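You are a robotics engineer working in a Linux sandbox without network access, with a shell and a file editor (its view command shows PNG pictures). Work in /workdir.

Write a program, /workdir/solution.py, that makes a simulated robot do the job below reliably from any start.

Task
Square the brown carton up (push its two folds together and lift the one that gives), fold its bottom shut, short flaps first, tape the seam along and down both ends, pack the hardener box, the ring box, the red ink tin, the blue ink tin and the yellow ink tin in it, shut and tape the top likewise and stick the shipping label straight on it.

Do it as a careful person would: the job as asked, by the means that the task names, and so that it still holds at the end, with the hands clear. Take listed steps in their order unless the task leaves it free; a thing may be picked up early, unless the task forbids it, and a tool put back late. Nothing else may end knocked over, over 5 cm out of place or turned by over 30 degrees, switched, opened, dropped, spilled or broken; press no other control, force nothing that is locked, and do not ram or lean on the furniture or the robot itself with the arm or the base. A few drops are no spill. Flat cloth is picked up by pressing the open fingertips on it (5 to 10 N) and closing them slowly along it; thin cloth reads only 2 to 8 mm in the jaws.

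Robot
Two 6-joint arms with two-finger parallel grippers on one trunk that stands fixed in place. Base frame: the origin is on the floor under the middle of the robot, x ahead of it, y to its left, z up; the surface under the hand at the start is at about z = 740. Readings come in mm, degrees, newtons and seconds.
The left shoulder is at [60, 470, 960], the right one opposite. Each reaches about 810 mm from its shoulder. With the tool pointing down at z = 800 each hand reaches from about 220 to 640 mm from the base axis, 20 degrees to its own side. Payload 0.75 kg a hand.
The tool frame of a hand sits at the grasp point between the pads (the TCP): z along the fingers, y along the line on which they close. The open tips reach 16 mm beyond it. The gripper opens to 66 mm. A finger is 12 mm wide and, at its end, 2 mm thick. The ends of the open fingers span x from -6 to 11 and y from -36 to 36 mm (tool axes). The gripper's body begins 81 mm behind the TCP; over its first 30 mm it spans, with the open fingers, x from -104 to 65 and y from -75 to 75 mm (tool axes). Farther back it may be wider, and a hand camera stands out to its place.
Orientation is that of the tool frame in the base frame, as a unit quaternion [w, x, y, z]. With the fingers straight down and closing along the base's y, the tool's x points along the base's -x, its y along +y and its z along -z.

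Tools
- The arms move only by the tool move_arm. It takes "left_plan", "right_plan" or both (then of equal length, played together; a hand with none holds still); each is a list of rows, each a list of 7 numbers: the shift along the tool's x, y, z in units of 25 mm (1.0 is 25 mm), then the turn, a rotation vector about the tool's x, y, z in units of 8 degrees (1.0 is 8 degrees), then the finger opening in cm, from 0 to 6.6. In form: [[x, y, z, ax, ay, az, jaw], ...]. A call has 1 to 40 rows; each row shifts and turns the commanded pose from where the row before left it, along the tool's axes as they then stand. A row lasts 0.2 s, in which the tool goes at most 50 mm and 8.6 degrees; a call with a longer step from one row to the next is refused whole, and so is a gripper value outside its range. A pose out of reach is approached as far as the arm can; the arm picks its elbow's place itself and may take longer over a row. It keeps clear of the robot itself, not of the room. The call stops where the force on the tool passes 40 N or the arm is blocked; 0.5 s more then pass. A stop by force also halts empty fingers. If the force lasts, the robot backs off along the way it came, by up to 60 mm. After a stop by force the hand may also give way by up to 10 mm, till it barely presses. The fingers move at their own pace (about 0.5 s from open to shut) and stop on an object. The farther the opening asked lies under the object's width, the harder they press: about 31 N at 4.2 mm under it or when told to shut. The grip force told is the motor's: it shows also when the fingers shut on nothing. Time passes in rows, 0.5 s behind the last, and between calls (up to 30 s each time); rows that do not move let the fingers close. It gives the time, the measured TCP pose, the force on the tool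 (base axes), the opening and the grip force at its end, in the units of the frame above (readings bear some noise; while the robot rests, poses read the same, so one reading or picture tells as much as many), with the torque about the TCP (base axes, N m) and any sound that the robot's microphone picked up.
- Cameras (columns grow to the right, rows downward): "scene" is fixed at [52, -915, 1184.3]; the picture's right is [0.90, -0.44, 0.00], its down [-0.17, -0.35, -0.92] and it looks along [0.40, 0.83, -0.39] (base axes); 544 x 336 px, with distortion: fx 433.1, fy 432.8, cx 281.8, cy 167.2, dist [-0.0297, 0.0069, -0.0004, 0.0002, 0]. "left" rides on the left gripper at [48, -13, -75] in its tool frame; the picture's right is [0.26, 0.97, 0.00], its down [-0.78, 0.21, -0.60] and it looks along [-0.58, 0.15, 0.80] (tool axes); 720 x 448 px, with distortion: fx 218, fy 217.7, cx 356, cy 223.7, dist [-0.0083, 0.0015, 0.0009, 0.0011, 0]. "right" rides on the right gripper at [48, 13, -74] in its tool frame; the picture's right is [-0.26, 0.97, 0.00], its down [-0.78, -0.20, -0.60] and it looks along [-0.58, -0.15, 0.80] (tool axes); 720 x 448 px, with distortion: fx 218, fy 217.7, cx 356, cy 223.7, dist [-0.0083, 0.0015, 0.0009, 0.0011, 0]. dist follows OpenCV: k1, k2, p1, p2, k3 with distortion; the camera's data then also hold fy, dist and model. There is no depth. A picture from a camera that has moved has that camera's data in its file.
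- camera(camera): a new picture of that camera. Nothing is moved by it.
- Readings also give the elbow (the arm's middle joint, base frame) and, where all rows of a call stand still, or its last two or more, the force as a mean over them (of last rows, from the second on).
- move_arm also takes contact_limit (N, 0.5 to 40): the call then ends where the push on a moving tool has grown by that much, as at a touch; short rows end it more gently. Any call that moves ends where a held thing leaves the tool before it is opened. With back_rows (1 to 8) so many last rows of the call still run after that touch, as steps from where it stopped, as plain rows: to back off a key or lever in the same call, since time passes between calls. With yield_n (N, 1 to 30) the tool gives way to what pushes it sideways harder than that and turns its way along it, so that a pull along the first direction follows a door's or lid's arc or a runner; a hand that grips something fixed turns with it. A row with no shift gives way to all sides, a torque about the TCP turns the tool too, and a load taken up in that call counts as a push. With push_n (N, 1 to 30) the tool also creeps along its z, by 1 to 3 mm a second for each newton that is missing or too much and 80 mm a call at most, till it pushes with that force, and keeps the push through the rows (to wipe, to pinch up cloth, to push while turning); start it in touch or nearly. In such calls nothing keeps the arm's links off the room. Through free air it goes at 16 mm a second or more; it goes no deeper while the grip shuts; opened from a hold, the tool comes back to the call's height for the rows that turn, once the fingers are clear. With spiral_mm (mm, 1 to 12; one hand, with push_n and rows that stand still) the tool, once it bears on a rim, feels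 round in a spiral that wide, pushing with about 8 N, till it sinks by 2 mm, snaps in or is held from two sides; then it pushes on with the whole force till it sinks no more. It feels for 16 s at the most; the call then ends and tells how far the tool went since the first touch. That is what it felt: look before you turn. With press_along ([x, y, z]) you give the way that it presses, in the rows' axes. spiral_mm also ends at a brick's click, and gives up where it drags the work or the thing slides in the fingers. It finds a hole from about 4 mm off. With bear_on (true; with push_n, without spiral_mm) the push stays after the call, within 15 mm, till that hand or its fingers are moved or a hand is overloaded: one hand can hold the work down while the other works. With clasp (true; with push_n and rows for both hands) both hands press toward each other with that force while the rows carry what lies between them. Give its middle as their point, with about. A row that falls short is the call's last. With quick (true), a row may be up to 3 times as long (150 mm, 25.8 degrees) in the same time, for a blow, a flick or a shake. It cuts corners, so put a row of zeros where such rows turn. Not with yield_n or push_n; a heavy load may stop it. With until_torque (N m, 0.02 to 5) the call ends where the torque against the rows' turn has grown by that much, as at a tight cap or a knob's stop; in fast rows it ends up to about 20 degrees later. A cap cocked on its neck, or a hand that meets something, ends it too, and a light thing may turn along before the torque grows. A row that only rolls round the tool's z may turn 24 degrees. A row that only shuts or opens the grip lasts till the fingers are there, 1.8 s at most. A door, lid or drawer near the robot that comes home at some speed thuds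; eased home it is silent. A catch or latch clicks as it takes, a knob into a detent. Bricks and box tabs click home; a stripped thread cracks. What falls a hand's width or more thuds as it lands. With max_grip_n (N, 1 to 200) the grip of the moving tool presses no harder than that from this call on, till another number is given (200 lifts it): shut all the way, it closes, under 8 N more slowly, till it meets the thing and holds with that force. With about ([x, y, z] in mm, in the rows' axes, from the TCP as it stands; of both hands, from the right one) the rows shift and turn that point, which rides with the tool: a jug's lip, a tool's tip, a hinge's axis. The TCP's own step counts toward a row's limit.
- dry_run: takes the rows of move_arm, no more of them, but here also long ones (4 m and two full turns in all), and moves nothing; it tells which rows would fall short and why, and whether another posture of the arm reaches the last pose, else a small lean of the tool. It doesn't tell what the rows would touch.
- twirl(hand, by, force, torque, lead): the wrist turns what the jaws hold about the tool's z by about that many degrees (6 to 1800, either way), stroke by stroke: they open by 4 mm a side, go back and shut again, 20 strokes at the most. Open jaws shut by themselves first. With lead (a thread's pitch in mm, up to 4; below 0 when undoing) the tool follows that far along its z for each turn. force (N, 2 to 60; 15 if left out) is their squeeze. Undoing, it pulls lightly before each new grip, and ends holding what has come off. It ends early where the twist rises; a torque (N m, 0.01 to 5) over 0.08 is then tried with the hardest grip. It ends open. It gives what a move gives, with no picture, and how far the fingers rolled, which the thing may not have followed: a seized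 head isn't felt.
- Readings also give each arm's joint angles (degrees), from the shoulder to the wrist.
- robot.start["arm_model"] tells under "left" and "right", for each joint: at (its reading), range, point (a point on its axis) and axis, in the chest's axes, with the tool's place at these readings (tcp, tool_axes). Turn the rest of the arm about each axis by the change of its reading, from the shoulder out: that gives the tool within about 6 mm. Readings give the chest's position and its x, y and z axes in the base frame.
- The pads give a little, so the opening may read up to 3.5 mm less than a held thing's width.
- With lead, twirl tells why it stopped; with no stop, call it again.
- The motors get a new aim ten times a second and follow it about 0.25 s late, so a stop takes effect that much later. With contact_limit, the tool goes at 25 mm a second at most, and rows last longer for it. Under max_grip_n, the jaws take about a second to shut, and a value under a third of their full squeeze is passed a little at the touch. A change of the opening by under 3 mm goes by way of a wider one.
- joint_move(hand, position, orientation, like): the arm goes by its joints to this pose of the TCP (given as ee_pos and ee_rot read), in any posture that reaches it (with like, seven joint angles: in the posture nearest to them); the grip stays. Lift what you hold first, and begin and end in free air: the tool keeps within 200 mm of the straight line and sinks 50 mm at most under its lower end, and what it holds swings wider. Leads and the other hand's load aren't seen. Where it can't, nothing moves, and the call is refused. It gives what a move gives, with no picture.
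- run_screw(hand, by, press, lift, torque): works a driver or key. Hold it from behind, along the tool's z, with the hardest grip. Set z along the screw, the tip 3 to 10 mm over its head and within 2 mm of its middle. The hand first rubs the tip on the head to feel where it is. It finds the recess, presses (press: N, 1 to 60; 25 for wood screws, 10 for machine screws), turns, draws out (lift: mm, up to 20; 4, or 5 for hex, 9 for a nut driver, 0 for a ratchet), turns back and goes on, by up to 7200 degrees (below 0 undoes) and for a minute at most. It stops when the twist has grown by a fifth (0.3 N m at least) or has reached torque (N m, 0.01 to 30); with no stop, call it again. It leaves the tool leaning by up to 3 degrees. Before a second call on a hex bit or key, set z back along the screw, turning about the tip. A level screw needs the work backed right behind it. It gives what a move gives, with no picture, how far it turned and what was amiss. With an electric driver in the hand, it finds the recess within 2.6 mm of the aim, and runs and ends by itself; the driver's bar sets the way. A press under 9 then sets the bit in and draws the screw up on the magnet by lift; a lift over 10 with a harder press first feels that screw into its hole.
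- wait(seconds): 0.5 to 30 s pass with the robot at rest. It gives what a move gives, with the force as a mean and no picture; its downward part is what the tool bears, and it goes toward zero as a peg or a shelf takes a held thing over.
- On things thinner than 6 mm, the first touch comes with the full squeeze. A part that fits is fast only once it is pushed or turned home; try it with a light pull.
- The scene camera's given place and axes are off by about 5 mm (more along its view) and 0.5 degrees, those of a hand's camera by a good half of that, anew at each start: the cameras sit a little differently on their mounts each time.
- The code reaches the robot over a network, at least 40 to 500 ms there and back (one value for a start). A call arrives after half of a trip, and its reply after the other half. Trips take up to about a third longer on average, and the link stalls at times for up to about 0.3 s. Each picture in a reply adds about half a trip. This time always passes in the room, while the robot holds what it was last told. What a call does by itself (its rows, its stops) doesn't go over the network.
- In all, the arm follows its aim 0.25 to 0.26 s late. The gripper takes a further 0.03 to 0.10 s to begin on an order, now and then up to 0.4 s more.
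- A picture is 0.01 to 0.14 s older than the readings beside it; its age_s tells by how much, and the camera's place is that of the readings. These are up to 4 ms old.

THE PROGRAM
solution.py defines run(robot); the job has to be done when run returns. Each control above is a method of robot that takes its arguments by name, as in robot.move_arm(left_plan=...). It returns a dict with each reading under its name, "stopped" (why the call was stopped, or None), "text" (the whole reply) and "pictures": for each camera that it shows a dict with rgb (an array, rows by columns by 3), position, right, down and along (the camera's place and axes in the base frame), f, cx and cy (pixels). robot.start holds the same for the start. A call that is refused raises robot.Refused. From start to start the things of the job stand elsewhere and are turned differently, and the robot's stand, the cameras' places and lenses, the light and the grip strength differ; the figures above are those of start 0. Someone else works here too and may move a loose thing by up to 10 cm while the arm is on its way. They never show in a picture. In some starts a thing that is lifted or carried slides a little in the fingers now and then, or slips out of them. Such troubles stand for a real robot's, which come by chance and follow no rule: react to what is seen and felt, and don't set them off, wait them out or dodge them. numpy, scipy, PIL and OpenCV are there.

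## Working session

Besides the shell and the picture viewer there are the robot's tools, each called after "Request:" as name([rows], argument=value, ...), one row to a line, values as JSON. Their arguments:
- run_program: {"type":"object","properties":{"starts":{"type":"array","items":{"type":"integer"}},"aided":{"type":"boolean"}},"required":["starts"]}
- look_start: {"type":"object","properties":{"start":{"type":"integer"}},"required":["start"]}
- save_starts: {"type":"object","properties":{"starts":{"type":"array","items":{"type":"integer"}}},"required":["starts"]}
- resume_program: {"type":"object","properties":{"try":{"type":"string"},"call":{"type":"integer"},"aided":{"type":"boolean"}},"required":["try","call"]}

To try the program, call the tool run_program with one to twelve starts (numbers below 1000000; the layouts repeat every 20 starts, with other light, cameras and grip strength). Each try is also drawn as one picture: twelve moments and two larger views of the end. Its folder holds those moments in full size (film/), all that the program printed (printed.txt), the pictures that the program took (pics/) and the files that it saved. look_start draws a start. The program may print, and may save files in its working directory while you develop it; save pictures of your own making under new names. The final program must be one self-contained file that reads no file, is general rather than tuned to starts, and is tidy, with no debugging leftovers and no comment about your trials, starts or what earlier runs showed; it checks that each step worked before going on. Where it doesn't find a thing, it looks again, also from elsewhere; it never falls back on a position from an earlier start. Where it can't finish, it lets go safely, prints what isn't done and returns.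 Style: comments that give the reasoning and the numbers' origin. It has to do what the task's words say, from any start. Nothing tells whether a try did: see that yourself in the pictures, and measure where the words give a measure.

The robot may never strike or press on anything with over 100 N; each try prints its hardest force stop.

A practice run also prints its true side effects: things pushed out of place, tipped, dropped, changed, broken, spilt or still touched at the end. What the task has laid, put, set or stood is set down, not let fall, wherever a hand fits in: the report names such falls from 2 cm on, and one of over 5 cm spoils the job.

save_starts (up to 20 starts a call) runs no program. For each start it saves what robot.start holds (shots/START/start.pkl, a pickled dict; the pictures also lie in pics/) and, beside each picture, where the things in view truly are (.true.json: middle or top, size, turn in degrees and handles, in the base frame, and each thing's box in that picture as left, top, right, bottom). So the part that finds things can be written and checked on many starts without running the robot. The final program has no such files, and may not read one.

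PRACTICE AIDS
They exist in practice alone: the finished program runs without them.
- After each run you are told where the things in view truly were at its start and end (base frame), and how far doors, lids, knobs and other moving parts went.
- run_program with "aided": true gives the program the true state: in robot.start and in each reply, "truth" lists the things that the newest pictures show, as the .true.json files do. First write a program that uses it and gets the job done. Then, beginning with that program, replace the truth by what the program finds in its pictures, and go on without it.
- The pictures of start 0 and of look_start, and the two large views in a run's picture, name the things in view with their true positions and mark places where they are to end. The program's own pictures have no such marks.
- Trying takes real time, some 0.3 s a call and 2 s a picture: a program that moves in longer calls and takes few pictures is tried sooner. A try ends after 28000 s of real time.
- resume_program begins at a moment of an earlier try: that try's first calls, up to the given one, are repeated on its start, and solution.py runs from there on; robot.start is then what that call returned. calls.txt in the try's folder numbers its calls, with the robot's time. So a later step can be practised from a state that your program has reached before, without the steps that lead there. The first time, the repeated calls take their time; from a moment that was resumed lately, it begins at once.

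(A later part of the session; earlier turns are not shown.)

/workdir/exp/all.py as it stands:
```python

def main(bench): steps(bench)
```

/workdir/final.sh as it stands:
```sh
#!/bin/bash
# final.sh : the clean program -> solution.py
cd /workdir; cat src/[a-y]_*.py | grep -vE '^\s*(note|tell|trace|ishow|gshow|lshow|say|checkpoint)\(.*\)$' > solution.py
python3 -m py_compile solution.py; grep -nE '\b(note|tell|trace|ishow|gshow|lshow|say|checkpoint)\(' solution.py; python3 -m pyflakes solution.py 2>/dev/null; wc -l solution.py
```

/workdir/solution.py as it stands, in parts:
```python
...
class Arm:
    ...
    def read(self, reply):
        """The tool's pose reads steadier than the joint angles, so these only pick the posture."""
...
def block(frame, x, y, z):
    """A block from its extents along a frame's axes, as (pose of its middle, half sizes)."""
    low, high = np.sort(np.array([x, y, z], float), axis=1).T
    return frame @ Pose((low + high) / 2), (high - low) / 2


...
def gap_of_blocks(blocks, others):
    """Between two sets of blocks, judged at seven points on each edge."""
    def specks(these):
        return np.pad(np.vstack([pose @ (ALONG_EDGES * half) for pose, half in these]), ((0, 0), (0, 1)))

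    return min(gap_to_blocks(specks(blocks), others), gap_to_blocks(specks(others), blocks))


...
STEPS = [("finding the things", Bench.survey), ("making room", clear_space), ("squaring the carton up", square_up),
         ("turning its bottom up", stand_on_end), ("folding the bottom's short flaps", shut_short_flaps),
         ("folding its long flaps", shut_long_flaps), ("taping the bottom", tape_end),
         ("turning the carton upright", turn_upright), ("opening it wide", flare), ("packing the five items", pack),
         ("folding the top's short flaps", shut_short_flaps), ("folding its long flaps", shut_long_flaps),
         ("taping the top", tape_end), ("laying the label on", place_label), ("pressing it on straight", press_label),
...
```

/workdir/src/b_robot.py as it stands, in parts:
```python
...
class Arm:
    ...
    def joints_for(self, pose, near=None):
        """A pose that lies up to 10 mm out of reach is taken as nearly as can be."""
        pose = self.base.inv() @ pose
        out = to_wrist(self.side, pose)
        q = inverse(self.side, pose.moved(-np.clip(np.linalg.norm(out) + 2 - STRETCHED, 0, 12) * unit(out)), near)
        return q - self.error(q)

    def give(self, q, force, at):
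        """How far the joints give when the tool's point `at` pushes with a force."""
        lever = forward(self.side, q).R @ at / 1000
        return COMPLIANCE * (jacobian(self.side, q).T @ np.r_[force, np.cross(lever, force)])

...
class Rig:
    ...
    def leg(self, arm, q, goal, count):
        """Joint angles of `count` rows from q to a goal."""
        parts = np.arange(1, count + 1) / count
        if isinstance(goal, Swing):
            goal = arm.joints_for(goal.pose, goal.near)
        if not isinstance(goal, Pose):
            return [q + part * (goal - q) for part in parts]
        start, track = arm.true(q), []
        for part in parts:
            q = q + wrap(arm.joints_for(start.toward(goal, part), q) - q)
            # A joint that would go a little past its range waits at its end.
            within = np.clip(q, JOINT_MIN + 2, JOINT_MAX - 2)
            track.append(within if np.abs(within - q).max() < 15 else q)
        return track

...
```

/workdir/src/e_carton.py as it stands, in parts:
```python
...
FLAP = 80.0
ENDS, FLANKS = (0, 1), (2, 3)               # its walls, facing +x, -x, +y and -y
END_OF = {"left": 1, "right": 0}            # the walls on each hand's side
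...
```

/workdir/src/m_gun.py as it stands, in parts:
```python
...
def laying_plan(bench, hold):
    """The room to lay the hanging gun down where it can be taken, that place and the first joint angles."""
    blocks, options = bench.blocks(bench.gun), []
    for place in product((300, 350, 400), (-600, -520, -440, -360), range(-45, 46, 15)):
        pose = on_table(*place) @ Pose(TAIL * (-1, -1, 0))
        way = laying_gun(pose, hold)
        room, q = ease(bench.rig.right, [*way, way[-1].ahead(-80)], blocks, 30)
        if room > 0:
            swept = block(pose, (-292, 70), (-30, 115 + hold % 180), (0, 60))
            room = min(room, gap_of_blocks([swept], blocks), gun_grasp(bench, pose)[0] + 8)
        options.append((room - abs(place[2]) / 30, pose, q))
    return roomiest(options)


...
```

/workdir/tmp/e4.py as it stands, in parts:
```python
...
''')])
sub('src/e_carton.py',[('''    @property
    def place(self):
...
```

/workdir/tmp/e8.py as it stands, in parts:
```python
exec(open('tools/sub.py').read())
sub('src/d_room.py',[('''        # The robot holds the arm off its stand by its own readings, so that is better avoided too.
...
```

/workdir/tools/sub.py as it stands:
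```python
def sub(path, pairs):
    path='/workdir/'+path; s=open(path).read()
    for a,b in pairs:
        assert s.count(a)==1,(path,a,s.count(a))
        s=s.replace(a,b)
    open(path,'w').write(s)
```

```bash
cd /workdir && sed -n 2581,3131p solution.py
```

```text
    laid = carton.pose @ np.array([(x - HALF_LENGTH, 0, HALF_HEIGHT) for x in range(6, 26, 4)])
    bench.carton = carton.but(pose=carton.pose.moved(tape_aside(view, laid, across)))
    bench.gun_shift = bench.gun_shift + tape_aside(view, gun @ drum(0, 0, ROLLER_RADIUS, ROLLER[2:]), across)


def along_wall(bench, end, *spots):
    """Roll between two depths under the top, at their elevations. Till two stretches of tape are
    heard in a row it is tried again: harder, farther down and to either side. Gives whether they
    were, and joined to the rest."""
    heard, shift = "", bench.gun_shift
    for push, deeper, aside in ((6, 1, 0), (7.5, 1.15, 0), (8.5, 1.2, -12), (8.5, 1.2, 12)):
        bench.gun_shift = shift + aside * bench.carton.pose.R[:, 1]
        start, finish = ((HALF_HEIGHT - deeper * depth, elevation) for depth, elevation in spots)
        roll(bench, (end * (SIDE_X + 7), *start))
        bench.rig.settle(bench.rig.right)
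        heard += roll(bench, (end * SIDE_X, *start, -end * push * X), step=3)
        heard += roll(bench, (end * SIDE_X, *finish, -end * push * X), step=3)
        heard += roll(bench, (end * (SIDE_X + 2), *finish), step=3)
        if re.search(r"rip\W*rip", heard):
            return not heard.startswith("snap")
    return False


def tape_seam(bench):
    """The tape sticks only where the roller presses it with over 3 N, and is then heard ripping
    off the roll. The roller would catch on the flaps' cut ends, so it goes round both edges in the
    air, which draws the tape tight over them. Notes whether tape was heard on both end walls."""
    rig, carton, left, right = bench.rig, bench.carton, bench.rig.left, bench.rig.right
    low, inner = HALF_HEIGHT - LAST_TAIL, HALF_LENGTH - 12
    left.jaw, bench.gun_shift = OPEN, np.zeros(3)
    q = taping_room(bench, carton, bench.gun_grip)[1]
    travel(rig, bench.blocks(bench.gun), left=across_seam(carton, 85), right=q - right.error(q))
    if not bench.carton_stayed():
        return
    rig.move(left=across_seam(carton, 68), step=9)
    rig.settle(left, within=1, tries=3)
    hold_down(rig, lambda height: across_seam(carton, height), ((50, 0), (35, 2), (18, 7), (0, 15)))
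    sight_gun(bench, ("scene", "left"))
    if gun_slid(bench)[2] > 14:
        raise Trouble("the tape gun has slid to the fingertips")
    first = along_wall(bench, 1, (FIRST_TAIL, STEEP), (13, STEEP - 4))
    roll(bench, (SIDE_X + 2, TOP_Z + 10, STEEP - 4), (inner, TOP_Z + 10, UPRIGHT))
    sight_gun(bench, ("scene", "left"))
    roll(bench, (inner, TOP_Z + 6, UPRIGHT))
    rig.settle(right)
    roll(bench, (inner, TOP_Z, UPRIGHT, -10 * Z), (15, TOP_Z, UPRIGHT, -10 * Z))
    # The roller and the tape now keep the flaps shut, while the left hand makes way.
    rig.move(left=[across_seam(carton, 0), across_seam(carton, 25), beside_seam(carton, 25)], step=15)
    hold_down(rig, lambda height: beside_seam(carton, height), ((10, 0), (0, 15)))
    sight_gun(bench)
    roll(bench, (-inner - 6, TOP_Z, 66, -10 * Z))
    roll(bench, (-inner - 6, TOP_Z + 6, 66), (-SIDE_X - 8, TOP_Z + 2, TRAILING))
    sight_gun(bench, ("scene",))
    sight_roller(bench)
    last = along_wall(bench, -1, (20, TRAILING), (LAST_TAIL, TRAILING))
    # Tipped up and drawn away, the gun parts the tape.
    roll(bench, (-SIDE_X - 30, low, 65), (-SIDE_X - 70, HALF_HEIGHT, 80), (-SIDE_X - 60, TOP_Z + 55, 80), step=10)
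    rig.move(left=[beside_seam(carton, 0), beside_seam(carton, 60)], step=15)
    bench.carton, bench.tails_heard = carton.but(upper=[90] * 4), first and last
    # It leaves over the clear table; by the joints alone it would swing high and wide.
    weight = right.goal @ right.load_point
    rig.move(right=right.goal.moved(0.6 * (bench.gun_home @ GUN_WEIGHT - weight) * (1, 1, 0)), step=22)


def tape_share(carton, view, face, stretch):
    """On how much of a stretch along a face's x the view shows tape: some colour differs from
    the card's to both sides by 10 %. None if the view does not show the face."""
    along, across = np.meshgrid(np.arange(*stretch, 4.0), np.arange(-40, 41, 4.0))
    points = carton.pose @ face @ np.stack([along, across, 0 * along], -1)
    pixels, off = view.project(points), np.abs(across[:, 0])
    facing = unit(view.pose.p - points.mean((0, 1))) @ (carton.pose @ face).R[:, 2]
    if facing < 0.3 or (view.inside(pixels) * sample(view.free, pixels)).mean() < 0.9:
        return None
    colours = np.log(sample(np.float32(view.rgb), pixels) + 2)
    contrast = np.abs(np.median(colours[off < 13], axis=0) - np.median(colours[off > 31], axis=0)).max(1)
    return np.mean(contrast > 0.1)


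def tape_shown(bench):
    """Whether the long flaps stay shut with tape along their seam, and whether no end wall is seen
    without tape on its upper 45 mm. The seam is judged in the best view, since tape may glare."""
    rig, views = bench.rig, bench.views_round(bench.carton.pose.p)
    carton, ends, others = bench.sight_standing((1, 1, 15, 15), views), {}, None
    seam = max(tape_share(carton, view, Pose(HALF_HEIGHT * Z), (-100, 101)) or 0 for view in views)
    if min(carton.upper[2:]) < 70 or seam < 0.85:
        return False, False
    for side, k in END_OF.items():
        # Only between the fingers can a camera look so nearly level with the tool pointing down.
        arm, wall = rig.arms[side], carton.wall(k)
        ends[side] = bench.viewpoint(arm, wall @ (25 * Z), wall.yaw, 55, 230, others, unit(-15 * Z - arm.eye.p))
        others = balls_of(arm, ends[side])
    travel(rig, bench.blocks(), **ends)
    downward = Pose((HALF_LENGTH, 0, HALF_HEIGHT), rot_y(90))
    tails = [tape_share(carton, rig.look(side), Pose(R=rot_z(180 * k)) @ downward, (9, 46))
             for side, k in END_OF.items()]
    return True, all(share is None or share > 0.45 for share in tails)       # glare may hide half of a tail


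# ----------------------------------------------------------------------------------------------
# Packing
# ----------------------------------------------------------------------------------------------

FLARE = -56     # bent out so far, the long flaps let the hand's cameras in
FLOOR = BOARD / 2 - SHORT_HINGE
# As they are creased, the top short flaps sweep both ends of the carton: they pass a tin within
# 50 mm of the middle and the ring box within 68. So the items go into the middle, the hardener box
# on two of the tins. In the order of Bench.items: x, y, height, and the tilt that the edges of the
# bottom flaps give them.
SLOTS = [(37, -33, 0, -8), (-25, -50, -1, 5), (-24, 3, -1, 5), (24, 48, -1, -6), (-13, -12, 38, 5)]


def slot_pose(slot):
    """An item's pose in the carton's frame."""
    x, y, height, tilt = slot
    return Pose((x, y, FLOOR + height), rot_y(tilt))


def sidestep(bench, item, place):
    """How far to the side of its slot a tin comes down, so as to keep 11 mm off the walls and off
    its neighbours as they were seen: the hand strays by up to 8."""
    if item not in bench.tins:
        return np.zeros(3)
    blocks = [*Carton(Pose()).rim, *(part for other in bench.packed for part in other.blocks)]

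    def gap(step):
        return gap_to_blocks(np.r_[place @ (20 * Z) + step, item.size[1] / 2][None], blocks)

    for pitch in (3, 13):       # the wide search is for a slot that something has fallen into
        steps = [pitch * vec(x, y, 0) for x, y in product(range(-4, 5), repeat=2)]
        choice = max(steps, key=lambda step: min(gap(step), 11) - np.linalg.norm(step) / 4)
        if gap(choice) > -4:
            break
    return choice


def over_rim(slot):
    """How far above its slot an item is clear of the flaps."""
    return LONG_HINGE + FLAP + 20 - FLOOR - slot[2]


def ways_in(bench, carton, item, slot, grasps=None):
    """Ways to lower an item into a slot: room, the grasp, the item's pose there, joint angles above."""
    arm, options, rim = bench.rig.left, [], carton.rim
    blocks, opening = [*bench.blocks(bench.carton, *bench.items), *rim], item.size[1] + RELEASE
    contents = [block(carton.pose @ other.pose, *extents) for other in bench.packed for extents in other.body]
    hand, place = hand_balls("left", opening), slot_pose(slot)
    sideways = sidestep(bench, item, place)
    for grasp in grasps or [item_grasp(item, lean, 0) for lean in range(2, 39, 6)]:
        for turn in range(0, 360, 15) if item in bench.tins else (90, 270):
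            pose = place @ Pose(R=rot_z(turn))
            # The hand enters midway between the short flaps: they yield sideways, but not edge on.
            along = (pose.moved(sideways) @ grasp @ hand[:, :3])[:, 0]
            entry = sideways + over_rim(slot) * Z - np.clip((along.min() + along.max()) / 2, -14, 14) * X
            way = [carton.pose @ pose.moved(off) @ grasp for off in (entry, sideways + 7 * Z, 0)]
            balls = np.column_stack([way[-1] @ hand[:, :3], hand[:, 3]])
            if gap_to_blocks(balls, rim) > -5:
                room, q = ease(arm, way, blocks, opening)
                # A finger may graze a neighbour, which gives way.
                room = min(room, 14, gap_to_blocks(balls, contents) + 8)
                options.append((room - np.abs(q - arm.q).max() / 200, grasp, pose, q))
    return options


def unpacked(bench):
    return [(item, slot) for item, slot in zip(bench.items, SLOTS) if item not in bench.packed]


def packing_room(bench, carton):
    return min(roomiest(ways_in(bench, carton, item, slot))[0] for item, slot in unpacked(bench))


def packing_places(bench):
    """Places where the left hand can pack the carton and from which it can be slid on, each after its room."""
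    carton, options, places = bench.carton.but(upper=np.zeros(4)), [], []
    next_place = taping_place(bench, carton)
    for place in product(range(300, 425, 20), range(-70, 40, 15), (-10, -20, -30)):
        flared = carton.but(upper=(0, 0, FLARE, FLARE)).at(*place)
        # Farther than 565 mm from its shoulder, the hand cannot lean as it must.
        too_far = max(np.linalg.norm(place[:2] - SHOULDER["left"][:2]) - 565, 0)
        room = min(footing(bench, flared) - 5, pinch_plan(bench, [flared, carton.at(*next_place)])[0], 10 - too_far / 4)
        options.append((room - np.linalg.norm(place - vec(340, -10, -20)) / 40, place))
    for room, place in sorted(options, reverse=True)[:8]:
        upright = carton.at(*place)
        room = min(room, *(footing(bench, stage) - 3 for stage in sliding(bench, upright, next_place)))
        places.append((min(room, long_flap_plan(bench, upright, FLARE)[0],
                           packing_room(bench, upright.but(upper=(0, 0, -25, -25)))), place))
    return places


def turn_upright(bench):
    """Turn the carton over on to its taped bottom."""
    if not bench.carton.on_its_bottom:
        bench.carton = Carton(bench.carton.pose @ Pose(R=rot_y(180)), lower=(90,) * 4)
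    carton, places = bench.carton, packing_places(bench)
    for _ in range(4):
        plans, (start, tilt) = [], tilt_of(bench.carton, Y)
        for (room, place), tilt in product(places, (180, -180) if abs(tilt) > 170 else [tilt]):
            plan = turn_plan(bench, turning(bench, carton, start, tilt, Y, place), FLANK_OF,
                             range(-60, 61, 15), [(-33, 33), (-20, 33), (-33, 20), (-10, 25), (20, 33)])
            plans.append((min(room, plan[0]) + (room + plan[0]) / 10, *plan[1:]))
        if turn_over(bench, Y, *best(plans, "turn the carton upright", -9)):
            return
    raise Trouble("the carton could not be turned upright")


def flare(bench):
    for _ in range(3):
        if max(bench.carton.upper[2:]) > -16:
            bend_long_flaps(bench, FLARE)


def pack_item(bench, item, slot):
    """Once packed, its pose is kept in the carton's frame. If it does not go in, it is put aside."""
    rig, arm = bench.rig, bench.rig.left
    options = ways_in(bench, bench.carton, item, slot)
    pick(bench, item, {round(lean_of(option[1])) for option in options if option[0] > roomiest(options)[0] - 3})
    for _ in range(3):
        grasp = bench.item_grasp
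        room, *way = roomiest(ways_in(bench, bench.carton, item, slot, [grasp]))
        if room < -4:
            break
        _, pose, q = way
        travel(rig, bench.blocks(), left=q - arm.error(q))
        if lost(bench):
            return
        views = [rig.look(camera) for camera in rig.mounts]
        sight_held(bench, views[0])
        slid = max(np.linalg.norm(bench.item_grasp.p - grasp.p), abs(lean_of(bench.item_grasp) - lean_of(grasp)))
        if bench.carton_stayed(views) and slid < 6:
            frame = bench.carton.pose
            if set_down(bench, frame @ pose, frame.R @ sidestep(bench, item, pose)):
                item.pose = pose
                bench.packed.append(item)
                return
    put_aside(bench)


def look_inside(bench):
    """From above, the left hand sees best where the carton and its contents are."""
    rig, middle = bench.rig, bench.carton.pose.p
    rig.left.jaw = OPEN
    above = bench.view_from(rig.left, middle, homeward(rig.left, middle), 8, 350)
    carton = bench.sight_standing((0.5, 0.5, 8, 8), [above, rig.look("right")])
    for item in bench.packed:
        blocks = [block(carton.pose @ other.pose, *extents)
                  for other in bench.packed if other is not item for extents in other.body]
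        pose, agreement = item.fitted([above], carton.pose @ item.pose, [*blocks, *carton.rim], reaches=(9, 5, 3))
        if agreement > 0.5:
            item.pose = carton.pose.inv() @ pose


def watch_carton(bench):
    """The right hand watches from where it is out of the left one's way."""
    rig = bench.rig
    rig.right.jaw = OPEN
    watch = bench.viewpoint(rig.right, bench.carton.pose.p, -100, 45, 450, balls_of(rig.left))
    travel(rig, bench.blocks(), right=watch)
    look_inside(bench)


def pack(bench):
    watch_carton(bench)
    if unpacked(bench) and packing_room(bench, bench.carton) < 0:
        move_carton(bench, *best(packing_places(bench), "pack the carton", -4))
        watch_carton(bench)
    for item, slot in unpacked(bench):
        for _ in range(4):
            if item not in bench.packed:
                pack_item(bench, item, slot)
                look_inside(bench)
        if item not in bench.packed:
            raise Trouble(f"the {item.name} could not be packed")


# ----------------------------------------------------------------------------------------------
# The label. Its frame sits in its middle, x pointing away from the end by which it is held.
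# ----------------------------------------------------------------------------------------------

LABEL = slab((-57, 57), (-38, 38), (0, 0))
NIP = vec(-44, 0, 0)                # where the fingertips take it
FREE = 101.0                        # its length beyond them
# Its slope at the fingertips as it is peeled, as its far end lands and as it is let go. The
# lower finger is a wedge of 24 degrees, which must stay off the carton.
PEELING, LANDING, LYING = 30.0, 12.0, 20.0


def label_on_feeder(feeder):
    return feeder.pose @ Pose(75 * Z, rot_z(90))


def label_spot(carton):
    """As the leaflet shows it: lengthwise, between the seam and a long edge."""
    return carton.pose @ Pose((0, 41, HALF_HEIGHT))


def nip_at(label, slope, shift=0.0):
    """A frame on the label between the fingertips."""
    return label @ Pose(NIP + shift, rot_y(slope))


def hanging(droop=20.5):
    """Points along the held label from the nip on. Its weight bends it like a beam."""
    slopes = droop * (1 - (1 - np.arange(0.1, 1, 0.2)) ** 3)
    steps = np.column_stack([cos(slopes), 0 * slopes, -sin(slopes)]) * FREE / 5
    return np.vstack([np.zeros(3), np.cumsum(steps, axis=0)])


def peeling(feeder):
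    """The nip on its way to the label, on it, and once it is peeled off at a steady slope."""
    label, drawn = label_on_feeder(feeder), 160 * vec(1 - cos(PEELING), 0, sin(PEELING))
    return [nip_at(label, PEELING, shift) for shift in (-45 * X, 0, drawn, drawn + 60 * Z)]


def laying(carton, lowest):
    """The nip high over the carton, just over it, as the label's far end lands, and on down."""
    spot, landed = label_spot(carton), FREE * X - rot_y(LANDING) @ hanging()[-1]
    return [nip_at(spot, PEELING, 110 * Z), nip_at(spot, LANDING, landed + 16 * Z), nip_at(spot, LANDING, landed),
            nip_at(spot, LANDING + 3, vec(5.5, 0, 32)), nip_at(spot, LYING, vec(lowest ** 2 / 200, 0, lowest))]


def label_plan(bench, carton):
    """The room to take the label to a carton, the tool in the nip's frame, how low it can go
    there, and the first joint angles. The hand may come in askew, as long as its pads lie flat."""
    options, blocks = [], [*bench.blocks(bench.carton, bench.feeder), bench.feeder.blocks[0]]
    for roll, swerve in product((1, -1), (0, -20, 20, -40, -60)):
        grip = touching(np.zeros(3), rot_z(swerve) @ axes(X, roll * Y), (HEEL + TOE) / 2)
        lowest = 14 + swerve ** 2 / 300
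        off, on = ([nip @ grip for nip in nips] for nips in (peeling(bench.feeder), laying(carton, lowest)))
        poses = [*off, *(off[-1].toward(on[0], part) for part in (1 / 3, 2 / 3)), *on]
        room, q = ease(bench.rig.left, poses, blocks, 0)
        room = min(room + 8, ease(bench.rig.left, poses[:2], carton.blocks, 26, near=q)[0])
        options.append((min(room, 15) - abs(swerve) / 8, grip, lowest, q))
    return roomiest(options)


def dab(spot, x, height, R):
    return spot @ touching(vec(x, 0, height), R, HEEL)


def sight_label(rig, grip):
    """The tool in the nip's frame as the other cameras show it, or None if the hand is empty."""
    views = [rig.look("right"), rig.look("scene")]

    def seen(numbers):
        return Pose((*numbers[:2], 0), rot_z(numbers[2])) @ grip

    def parts(numbers):
        line, nip = hanging(numbers[3]), rig.left.pose @ seen(numbers).inv()
        return [(views, "light", [nip @ [p + y * Y for p in line[k:k + 2] for y in (-38, 38)] for k in range(5)])]

    numbers, agreement = fit(parts, [0, 0, 0, 20.5], [3, 5, 4, 2], reaches=(15, 9, 5, 3))
    return seen(numbers) if agreement > 0.25 else None


def peel_label(bench, grip, q):
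    """False if the feeder was no longer in its place."""
    rig, arm, feeder = bench.rig, bench.rig.left, bench.feeder
    rig.grip(arm, 26)
    watch = bench.viewpoint(rig.right, label_on_feeder(feeder).p, -110, 50, 400, balls_of(arm, q))
    travel(rig, bench.blocks(), left=q - arm.error(q), right=watch)
    if not bench.stayed(feeder, [rig.look(camera) for camera in rig.mounts]):
        return False
    _, on, off, up = (nip @ grip for nip in peeling(feeder))
    rig.settle(arm)
    rig.move(left=on, step=8)
    rig.settle(arm, within=1)
    rig.grip(arm, 0, max_grip_n=15)
    rig.stay(arm, 3)
    rig.move(left=off, step=4)
    rig.move(left=up, step=15)
    return True


def pressing_plan(bench, others):
    """The right hand's orientation on the label, and its joint angles above it."""
    arm, spot, options = bench.rig.right, label_spot(bench.carton), []
    for lean, spin in product((5, 15, 25), (180, 200, 220, 0)):
        R = attitude(lean, spin, spin)
        room, q = ease(arm, [dab(spot, 70, 130, R), dab(spot, 52, 0, R)], bench.blocks(bench.carton), 44, others=others)
        options.append((min(room, 15) - lean / 10 - spin % 180 / 10, R, q - arm.error(q)))
    return best(options, "press the label on", -6)


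def lay_label(bench, grip, lowest):
    """The left hand lands the label's far end, and lets go once the right one has pinned it."""
    rig, left, right = bench.rig, bench.rig.left, bench.rig.right
    rig.grip(right, 44)
    left.held = np.column_stack([grip.inv() @ hanging()[[2, 4]], (40, 40)])
    rig.move(left=laying(bench.carton, lowest)[0] @ grip, step=15)
    bench.carton_stayed()
    spot, nips = label_spot(bench.carton), laying(bench.carton, lowest)
    swept = [arm_balls("left", inverse("left", nip @ grip, left.q), 0) for nip in nips[::4]]
    R, q = pressing_plan(bench, np.vstack(swept))
    travel(rig, bench.blocks(), left=left.joints_for(nips[0] @ grip, left.q), right=q)
    rig.move(left=nips[1] @ grip, step=10)
    left.held, bench.label_grip, grip = None, None, sight_label(rig, grip)
    if grip is None:
        return
    rig.move(left=nips[1] @ grip, step=4)
    rig.settle(left, within=1)
    bench.label_laid = True
    rig.move(left=[nip @ grip for nip in nips[2:]], step=3)
    rig.move(right=dab(spot, 40, 15, R), step=15)
    rig.settle(right)
    rig.move(right=[dab(spot, 40, 2, R), Press(dab(spot, 40, 0, R), -6 * Z)], step=4)
    # The lower finger is drawn backward off the glue.
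    left.jaw, released, back = 10, left.goal.moved(4 * Z), -spot.R[:, 0]
    rig.move(left=[released] * 3)
    rig.move(left=released.moved(30 * back), step=3)
    away = left.joints_for(released.moved(70 * back + 130 * Y + 80 * Z), left.q)
    rig.move(left=[released.moved(45 * back + 30 * Z), in_range(left.q + wrap(away - left.q))], step=20)
    rig.move(right=[dab(spot, 40, 3, R), dab(spot, 50, 40, R)], step=8)


def place_label(bench):
    for _ in range(5):
        if bench.label_grip:
            lay_label(bench, *bench.label_grip)
        if bench.label_laid:
            return
        if label_plan(bench, bench.carton)[0] < -3:
            move_carton(bench, taping_place(bench, bench.carton))
        grip, lowest, q = best([label_plan(bench, bench.carton)], "take the label", -8)
        if peel_label(bench, grip, q):
            bench.label_grip = grip, lowest
    raise Trouble("the label could not be peeled off")


def press_label(bench):
    """Dab by dab, from the pinned end on."""
    rig, spot = bench.rig, label_spot(bench.carton)
    R, q = pressing_plan(bench, balls_of(rig.left))
    rig.right.jaw = 44
    travel(rig, bench.blocks(), right=q)
    rig.move(right=dab(spot, 56, 20, R), step=15)
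    rig.settle(rig.right)
    dabs = []
    for x in np.linspace(50, -50, 9):
        down = Press(dab(spot, x, 0, R), -6 * Z)
        dabs += [dab(spot, x + 6, 14, R), dab(spot, x, 6, R), down, down, dab(spot, x, 3, R)]
    rig.move(right=dabs, step=8)
    rig.move(right=dab(spot, -20, 130, R), step=20)
    label = Thing("label", [("light", [LABEL])], [], (0, 180))
    pose, agreement = label.fitted(bench.views_round(spot.p, lean=30), spot)
    if agreement < 0.4 or abs((spot.inv() @ pose).yaw) > 5:
        raise Trouble("the label does not lie straight on the carton")


# ----------------------------------------------------------------------------------------------
# The job
# ----------------------------------------------------------------------------------------------

def shut_short_flaps(bench):
    """If the second pinch feels wrong too, the long flaps will show whether the short ones are in."""
    for _ in range(3):
        if fold_short_flaps(bench, taping_place(bench, bench.carton)) and min(bench.carton.upper[:2]) > 70:
            return


def shut_long_flaps(bench):
    """From 36 degrees on, the open fingers can span both flaps and hold them down."""
    for _ in range(3):
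        if min(bench.carton.upper[2:]) > 37:
            return
        bend_long_flaps(bench, 89)
    if min(bench.carton.upper[2:]) < 34:
        raise Trouble("the long flaps do not shut")


def tape_end(bench):
    """The first strip counts if its two tails were both heard and seen, a later one if either."""
    first = True
    for _ in range(5):
        if bench.tails_heard is None:
            if taping_room(bench, bench.carton, GUN_SWUNG[1])[0] < -2:
                move_carton(bench, taping_place(bench, bench.carton))
            shut_long_flaps(bench)
            take_gun(bench)
            tape_seam(bench)
            put_gun_back(bench)
        if bench.tails_heard is not None:
            holding, seen = tape_shown(bench)
            heard, bench.tails_heard = bench.tails_heard, None
            if holding and (heard and seen if first else heard or seen):
                return
            first = False
    raise Trouble("the tape does not hold the seam")


def tidy_up(bench):
    for _ in range(3):
        if bench.gun_hangs or bench.gun_fallen and not bench.rig.right.load:
            take_gun(bench)
        if not bench.rig.right.load:
            return
        put_gun_back(bench)


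def let_go(bench):
    """After trouble: ease off, draw both hands up, and set down what they still hold."""
    rig = bench.rig
    for arm in rig.arms.values():
        arm.bias = np.zeros(6)
        if arm.held is None and not arm.load:
            arm.jaw = min(arm.width + 20, OPEN)
        with suppress(Trouble):
            rig.move(**{arm.side: arm.pose}, step=8)
            for _ in range(4):
                if gap_to_blocks(balls_of(arm), [TABLE_BLOCK, *bench.blocks(bench.gun)]) < 25:
                    rig.move(**{arm.side: arm.goal.ahead(-12).moved(30 * Z)}, step=10)
    for _ in range(3):      # a thing may slip again while it is being put down
        with suppress(Trouble):
            if bench.in_hand and not lost(bench):
                put_aside(bench)
        with suppress(Trouble):
            if rig.right.load and not holds_gun(rig.right):
                find_fallen_gun(bench)
            if rig.right.load or bench.tails_heard is not None:
                tidy_up(bench)
        if not (bench.in_hand or rig.right.load):
            return


STEPS = [("finding the things", Bench.survey), ("making room", clear_space), ("squaring the carton up", square_up),
         ("turning its bottom up", stand_on_end), ("folding the bottom's short flaps", shut_short_flaps),
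         ("folding its long flaps", shut_long_flaps), ("taping the bottom", tape_end),
         ("turning the carton upright", turn_upright), ("opening it wide", flare), ("packing the five items", pack),
         ("folding the top's short flaps", shut_short_flaps), ("folding its long flaps", shut_long_flaps),
         ("taping the top", tape_end), ("laying the label on", place_label), ("pressing it on straight", press_label),
         ("putting the tape gun back", tidy_up)]


def done(bench, step):
    """Each step goes on from where things stand, so after trouble it can be tried again."""
    for _ in range(6):
        try:
            step(bench)
            return True
        except (Trouble, ValueError) as trouble:        # the latter from a fit to pictures that show nothing
            print(f"Trouble: {trouble}.")
            let_go(bench)
    return False


def run(robot):
    bench = Bench(Rig(robot))
    for k, (_, step) in enumerate(STEPS):
        if not done(bench, step):
            print("Not done: " + ", ".join(name for name, _ in STEPS[k:]) + ".")
            return
    print("The carton is packed, taped at bottom and top, and labelled.")
```

```bash
cd /workdir && python3 - <<'E'
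import ast,re,collections
s=open('solution.py').read()
t=ast.parse(s)
names=collections.Counter(re.findall(r'[A-Za-z_][A-Za-z_0-9]*', re.sub(r'(?s)""".*?"""|#[^\n]*','',s)))
for n in ast.walk(t):
    if isinstance(n,(ast.FunctionDef,ast.ClassDef)) and names[n.name]<2 and not n.name.startswith('__'): print('def',n.name)
    if isinstance(n,ast.Name) and isinstance(n.ctx,ast.Store) and names[n.id]<2: print('name',n.id,n.lineno)
    if isinstance(n,ast.Attribute) and isinstance(n.ctx,ast.Store) and names[n.attr]<2: print('attr',n.attr)
# unused args / locals
for f in ast.walk(t):
    if isinstance(f,ast.FunctionDef):
        loads={n.id for n in ast.walk(f) if isinstance(n,ast.Name) and isinstance(n.ctx,ast.Load)}
        for a in f.args.args:
            if a.arg not in loads and a.arg!='self': print('arg',f.name,a.arg)
        for n in ast.walk(f):
            if isinstance(n,ast.Name) and isinstance(n.ctx,ast.Store) and n.id not in loads and n.id!='_': print('local',f.name,n.id)
E
grep -n "Swing" solution.py src/dev.py exp/all.py tools/mock.py; head -5 src/a_geom.py; cat build.sh
```

```text
def run
name FLANKS 820
arg parts pose
solution.py:320:class Swing:
solution.py:339:        if isinstance(goal, Swing):
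import copy
import re
from contextlib import suppress
from itertools import product

#!/bin/bash
# build.sh exp/foo.py : library parts + dev wrapper + experiment -> solution.py
cd /workdir; cat src/[a-c]_*.py $(ls src/[d-y]_*.py 2>/dev/null) src/dev.py "$@" > solution.py; python3 -m py_compile solution.py
```

```bash
cd /workdir && grep -n "FLANKS\|Swing" -r src exp/all.py tools/*.py | grep -v "^exp/e" ; python3 - <<'E'
exec(open('tools/sub.py').read())
sub('src/a_geom.py',[('import copy\nimport re\n','''"""Square up a flat carton, shut and tape its bottom, pack five items, shut, tape and label its top.

The arms are soft and their readings are some degrees off. So the hands first look at the flat
carton from many sides, which calibrates joints and cameras, and forces are applied by commanding
the joints as far beyond their goal as they will give. Each step picks its places and grips by the
room that they leave, looks before it touches anything, and checks its result by sight, by the
jaws' opening or by the sound of the tape. STEPS, at the end of the file, lists them in order.
The things' sizes were measured in calibrated pictures; their places are found anew each time.
"""

import copy
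import re
''')])
sub('src/b_robot.py',[('''class Swing:
    """A goal that is reached by turning the joints evenly, not along a straight line."""

    def __init__(self, pose, near=None):
        self.pose, self.near = pose, near


''',''),('''        if isinstance(goal, Swing):
            goal = arm.joints_for(goal.pose, goal.near)
''',''),('"""Joint angles of `count` rows from q to a goal."""','"""Joint angles of `count` rows from q to a goal: straight to a pose, or evenly to joint angles."""')])
sub('src/e_carton.py',[('ENDS, FLANKS = (0, 1), (2, 3)               # its walls, facing +x, -x, +y and -y','ENDS = (0, 1)                               # its walls 0 to 3 face +x, -x, +y and -y')])
sub('src/m_gun.py',[('swept = block(pose','landing = block(pose'),('gap_of_blocks([swept], blocks)','gap_of_blocks([landing], blocks)')])
sub('src/o_label.py',[('    swept = [arm_balls','    left_arm = [arm_balls'),('np.vstack(swept)','np.vstack(left_arm)')])
E
./final.sh; awk 'length>120' solution.py; cat tools/tails.py | head -30; cat tools/tape.py | head -30
```

```text
src/e_carton.py:12:ENDS, FLANKS = (0, 1), (2, 3)               # its walls, facing +x, -x, +y and -y
src/b_robot.py:140:class Swing:
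src/b_robot.py:159:        if isinstance(goal, Swing):
3132 solution.py
import re,sys,glob
for run in sys.argv[1:]:
  for d in sorted(glob.glob(f'/workdir/runs/{run}*')):
    out=''; heard={}
    for ln in open(d+'/dev.txt'):
        m=re.match(r'\[(\d+) \d+s\] (.*)',ln)
        if not m: continue
        n,t=m.groups(); t=re.sub(r' +',' ',t).replace('[ ','[').replace('. ',' ').replace('.]',']')
        if t.startswith('heard'): heard[n]=''.join(w[0] for w in t[6:].split(', '))
        if 'gun in hand' in t: tau=t.split('] ')[1].split()[0][:4]
        if re.match(r'\[-?126 ',t):
            e=re.search(r'R err(\[.*?\]) F(\[.*?\])',t); p=t.split(']')[0][1:].split()
            if p[0]=='126': out+=f" ^{heard.get(n,'-')}"
            elif float(p[1])>20: out+=f" | t{tau} {heard.get(n,'-')} z{e[1][1:-1].split()[2]}"
            else: out+=f" v {heard.get(n,'-')} {e[1]} F{e[2]}"
        if 'tape left 0.8' in t or 'tape left 0.7' in t or ' seam ' in t: print(d[-2:],n,out,t[t.index('['):][:34]); out=''
#!/usr/bin/env python3
"""tape.py runs... : unrolled tape views after each taping"""
exec(open('/workdir/tools/lib.py').read())
ims=[]
for run in sys.argv[1:]:
  for d in sorted(glob.glob(f'/workdir/runs/{run}*')):
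    name=os.path.basename(d); st,L=load(d)
    for ck in ('taped','taped2'):
        if not os.path.exists(f'{d}/ck_{ck}.pkl'): continue
        n=pickle.load(open(f'{d}/ck_{ck}.pkl','rb'))['n']; want=[e['n'] for e in L if e['call']=='camera' and e['n']<n][-2:]
        D,b,V=seen(f'{name}/ck_{ck}.pkl',name,want)
        for v in V:
            im=unrolled(v,b.carton)[35:132].copy(); cv2.putText(im,f'{name[9:]} {ck}',(2,10),0,.4,(255,255,255)); ims.append(im)
show(ims,2 if len(ims)<9 else 4,1 if len(ims)<9 else .85)
```

```bash
cd /workdir && cp solution.py /tmp/clean.py && (python3 tools/tails.py 100; python3 tools/tails.py 101) 2>&1 | tail -50
```

```text
06 281  ^r ^rr | t57.8 r z0.7 v rr [0.7 -0.8 1.2] F[-5 2 -2] [61 57 49 49 46 48 48 51 48 50]
06 577  ^rsr ^srr | t55.2 r z-1.6 v rrsr [0.9 -0.3 0 ] F[-6 4 -2] [46 42 33 19 16 19 21 23 21 24]
07 296  ^- ^rr | t51.6 r z-1 v rr [-1.1 1.4 1.9] F[-5 3 -2] [62 56 54 51 52 44 52 38 42 49]
07 610  ^rsr ^srrr | t46.2 r z-0 v rrsr [-0.8 0.7 -0.2] F[-6 2 -2] [62 53 39 37 28 17 9 11 16 18]
10 253  ^r ^rr | t48.3 r z1.4 v rr [1.2 0.7 3.1] F[-7 4 -2] [64 60 56 58 51 49 49 50 48 44]
10 552  ^rsr ^srrr | t53.8 r z-1.5 v rrsr [-0.7 0 0.5] F[-7 5 -1] [24 25 17 14 15 16 17 12 13 15]
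13 312  ^r ^rr | t53.4 r z-2.6 v r [5.4 -1.2 0.5] F[-4 3 -2] [60 50 48 50 40 41 47 9 4 5]
13 611  ^r ^rr | t57.2 r z-1 v rsr [-0.2 0.9 0.5] F[-7 4 -2] [52 44 39 29 28 16 11 19 18 15]
15 292  ^r ^rr | t57.5 r z-2.7 v r [3.1 -0.3 -1.3] F[-5 3 -1] [57 45 42 46 39 45 41 50 47 42]
15 636  ^r ^rr | t59.2 r z-4.3 v rsr [1.7 -1.6 -1.3] F[-5 3 -1] [51 44 40 31 20 13 11 8 10 13]
16 284  ^- ^rrr | t46.4 r z-2.1 v r [1.8 0.5 -0.8] F[-5 0 -2] [47 50 48 43 40 42 44 51 46 47]
16 606  ^r ^srrr | t45.5 r z-0.6 v sr [6 -0.9 0.3] F[-4 2 -1] | t45.5 sr z2.4 v rsr [10.2 -2.5 2.7] F[-4 2 -1] [22 20 16 16 16 20 17 20 17 12]
17 288  ^r ^rr | t45.4 r z2.3 v rr [3.8 -0.2 2.4] F[-4 2 -3] [43 48 54 48 56 46 51 54 51 52]
17 587  ^rsr ^srr | t54.6 r z0.7 v rsr [3.5 0.7 1.6] F[-5 4 -2] [43 58 47 48 40 51 48 45 37 32]
18 259  ^r ^rr | t47.9 r z1.1 v rr [3.1 -1.2 2.1] F[-4 2 -2] [45 54 45 42 38 38 37 44 37 36]
18 560  ^rsr ^srrr | t52.0 r z-1.6 v rsr [3.6 -0.7 -0.4] F[-4 3 -2] [18 17 12 13 14 18 19 18 15 20]
19 279  ^r ^rr | t52.9 r z-1.6 v r [-1.4 -0.2 2.2] F[-6 4 -2] [51 46 45 45 52 46 43 38 39 37]
19 656  ^rsr ^srrr | t58.8 r z-1.8 v rsr [-0.2 0.6 1.6] F[-7 3 -2] [50 47 32 21 10 11 13 17 25 21]
20 286  ^r ^rr | t50.1 r z0.1 v rr [0.7 0.1 1.9] F[-4 2 -2] [51 56 51 54 49 61 49 51 52 49]
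20 577  ^rsr ^srr | t52.0 r z-1.5 v rsr [0.8 -0.2 -0.5] F[-6 5 -2] [39 44 37 45 43 41 37 46 42 43]
22 283  ^r ^rr | t57.9 r z-0.8 v rr [-1.7 0.9 0.8] F[-5 3 -1] [62 53 51 51 46 50 52 51 55 56]
22 576  ^rsr ^srrr | t60.9 r z-3.3 v rsr [-0.1 -0.5 -1.9] F[-5 0 -2] [62 54 48 36 31 27 14 22 20 18]
30 265  ^r ^rr | t44.5 r z1.6 v rr [3.3 -1.2 2 ] F[-6 2 -0] [45 45 45 47 40 39 42 38 36 37]
30 573  ^rsr ^srr | t50.0 r z0.7 v rrsr [0.2 1.4 0.2] F[-6 3 -1] [14 10 12 15 15 15 18 20 22 22]
03 283  ^- ^r | t47.5 r z1.2 v r [2.6 -0 1.9] F[-4 2 -2] [42 39 33 42 41 42 38 33 32 40]
03 607  ^rsr ^srr | t48.6 r z-2.9 v rsr [2.2 0.2 -0.8] F[-5 3 -1] [41 35 40 37 37 27 40 36 37 40]
04 258  ^r ^rr | t55.1 r z-2.7 v rr [-2.5 1 -0.9] F[-5 3 -1] [54 49 47 41 51 54 45 52 47 51]
04 558  ^rsr ^srrr | t57.3 r z-2.3 v rsr [-0.3 -0.3 0 ] F[-5 2 -2] [47 42 33 27 20 11 17 26 26 27]
05 294  ^r ^rr | t51.0 r z0.7 v r [3.2 -0.6 2.7] F[-5 3 -1] [44 38 36 42 39 40 47 40 51 44]
05 603  ^r ^rr | t50.7 r z-0.5 v rsr [3.3 -1.6 -0.4] F[-4 1 -2] [42 33 33 28 31 23 39 28 34 33]
08 302  ^r ^rr | t55.4 r z-4.3 v r [-0.8 0.4 -4.3] F[-5 4 -0] [33 38 38 38 32 33 41 25 48 30]
08 599  ^rsr ^srrr | t55.4 r z-0.3 v rsr [2.5 -1.4 1.2] F[-5 3 -2] [43 32 44 37 35 25 28 27 43 25]
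09 254  ^r ^rr | t52.8 r z-3.5 v r [-0.7 -0.3 -3.2] F[-4 1 -3] [56 60 52 44 48 40 44 45 49 40]
09 564  ^rsr ^srrr | t51.5 r z-2.2 v rsr [-0.2 0.3 -1.1] F[-5 3 -2] [9 10 11 15 16 25 24 32 36 36]
11 296  ^r ^rr | t50.2 r z0.3 v rr [1.5 0.5 0.9] F[-5 3 -1] [65 56 42 38 37 34 38 34 39 56]
11 613  ^r ^rr | t56.2 r z-3.1 v rsr [-1.1 0.5 -1.6] F[-6 2 -2] [73 32 35 50 25 48 44 48 32 24]
12 346  ^r ^rr | t46.5 r z0.3 v rr [-0.3 -0.3 2.4] F[-6 2 -1] [40 48 55 48 46 49 45 46 52 40]
12 657  ^rsr ^srrr | t48.0 r z0.2 v rrsr [-0.7 -0.1 1.7] F[-5 5 -2] [37 42 47 48 42 38 40 39 51 50]
14 241  ^r ^rr | t55.5 r z-4.1 v rr [3.4 -0.2 0.5] F[-4 2 -2] [49 44 45 47 44 46 41 38 41 46]
14 546  ^r ^rr | t51.0 r z-2.4 v rrsr [3.8 -0.3 0.1] F[-3 2 -2] [57 45 37 39 36 40 42 39 39 45]
21 276  ^- ^rr | t53.1 r z-0.6 v r [-1.5 0 1.9] F[-7 3 -1] [46 41 56 39 46 43 45 42 44 50]
21 567  ^rsr ^srrr | t50.5 r z-2.7 v rsr [-3.7 1.2 -1.3] F[-6 3 -0] [45 39 46 45 35 53 40 48 41 36]
27 300  ^r ^rr | t56.7 r z-0.9 v rr [-1.5 0.4 0.8] F[-5 3 -1] [45 45 48 46 41 48 49 43 51 48]
27 619  ^rsrsr ^srr | t57.4 r z-2 v rrsr [-0.2 1.4 -1 ] F[-5 3 -1] [15 23 12 12 19 22 25 23 29 28]
33 375  ^- ^rrr | t51.6 r z-2.3 v r [0.2 0.3 -0.6] F[-6 4 -2] [54 48 53 44 45 47 43 44 45 58]
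33 691  ^r ^rr | t55.7 r z-1.5 v rrsr [-0.3 -0.4 -0.9] F[-5 3 -2] [56 46 37 29 22 15 11 16 16 20]
36 280  ^r ^rr | t43.2 r z1.2 v r [2.9 -1 1.1] F[-4 3 -2] [38 40 44 34 41 36 46 40 30 43]
36 599  ^rsr ^srrr | t47.6 r z1.2 v rsr [1.4 -0.3 2.8] F[-5 3 -2] [25 24 16 12 16 17 24 22 21 18]
```

```bash
cd /workdir && head -30 tools/mock.py; cat tools/mockall.sh; ./build.sh exp/all.py && timeout 300 python3 tools/mock.py -q 3 2>&1 | tail -3; ./final.sh; cmp solution.py /tmp/clean.py; cp solution.py keep/clean_102.py
```

```text
#!/usr/bin/env python3
"""mock.py starts... : run solution.py on a purely kinematic robot with blind perception."""
import re,sys,os,pickle,json,glob,time
os.environ['OMP_NUM_THREADS']='1'
os.makedirs('/workdir/tmp/mock',exist_ok=True); os.chdir('/workdir/tmp/mock')
g={'__name__':'sol'}; exec(compile(open('/workdir/solution.py').read(),'/workdir/solution.py','exec'),g); g['MOCK']=True; globals().update({k:v for k,v in g.items() if not k.startswith('__')})
class Mock:
    class Refused(Exception): pass
    def __init__(self,s):
        self.start=pickle.load(open(f'/workdir/shots/{s}/start.pkl','rb')); self.t=0; self.pics=0; self.calls=0
        self.q={k:np.delete(self.start[k+'_joint angles'],2) for k in SIDES}; self.aim={k:Arm(k,self.start).aim for k in SIDES}; self.w={k:66 for k in SIDES}
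        if g.get('RESUME'):
            d,dev=thaw(g['RESUME'])
            for k,a in dev['rig'].arms.items(): self.q[k]=a.q; self.aim[k]=a.aim; self.w[k]=a.width
    def reply(self):
        r=dict(self.start,stopped=None,text='',pictures={},time=self.t)
        for k in SIDES:
            P=forward(k,self.q[k]); r[k+'_ee_pos']=P.p; r[k+'_ee_rot']=np.roll(Rotation.from_matrix(P.R).as_quat(),1)
            r[k+'_joint angles']=list(np.insert(self.q[k],2,0)); r[k+'_width']=self.w[k]; r[k+'_mean force']=[0,0,0]
        return r
    def move_arm(self,**kw):
        for k in SIDES:
            if k+'_plan' in kw: self.q[k]=DEV['rig'].arms[k].goal_q; self.w[k]=kw[k+'_plan'][-1][6]*10
        self.t+=0.8+0.2*len(kw.get('left_plan') or kw['right_plan']); self.calls+=1
        return self.reply()
    def joint_move(self,hand,like,**k): self.q[hand]=np.delete(like,2); self.t+=1; return self.reply()
    def wait(self,seconds): self.t+=seconds; return self.reply()
    def camera(self,camera): self.pics+=1; return dict(self.reply(),pictures={camera:self.start['pictures'][camera]})
def survey(b):
    D=pickle.load(open(f'/workdir/tmp/things{s}.pkl','rb')); b.table=Pose(*D['table']); b.carton.pose=on_table(*pickle.load(open(f'/workdir/tmp/cal{s}.pkl','rb'))['flat'])
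#!/bin/bash
cd /workdir; (python3 tools/mock.py -q 0 1 2 3 4 5 6 7 8 9 > tmp/a.txt & python3 tools/mock.py -q 10 11 12 13 14 15 16 17 18 19 > tmp/b.txt; wait)
cat tmp/a.txt tmp/b.txt | grep -v '^  File\|^    [~a-km-z^]\|^$\|^ *[~^]' | sed 's/mock: robot time//; s/^    low: //' | awk '{printf "%s%s", $0, (/cpu/ ? "\n" : "; ")}'
    low: take blue ink tin 5.1
done
3 mock: robot time 827 s, 340 calls, 157 pics, cpu 79.7 s
3132 solution.py
```

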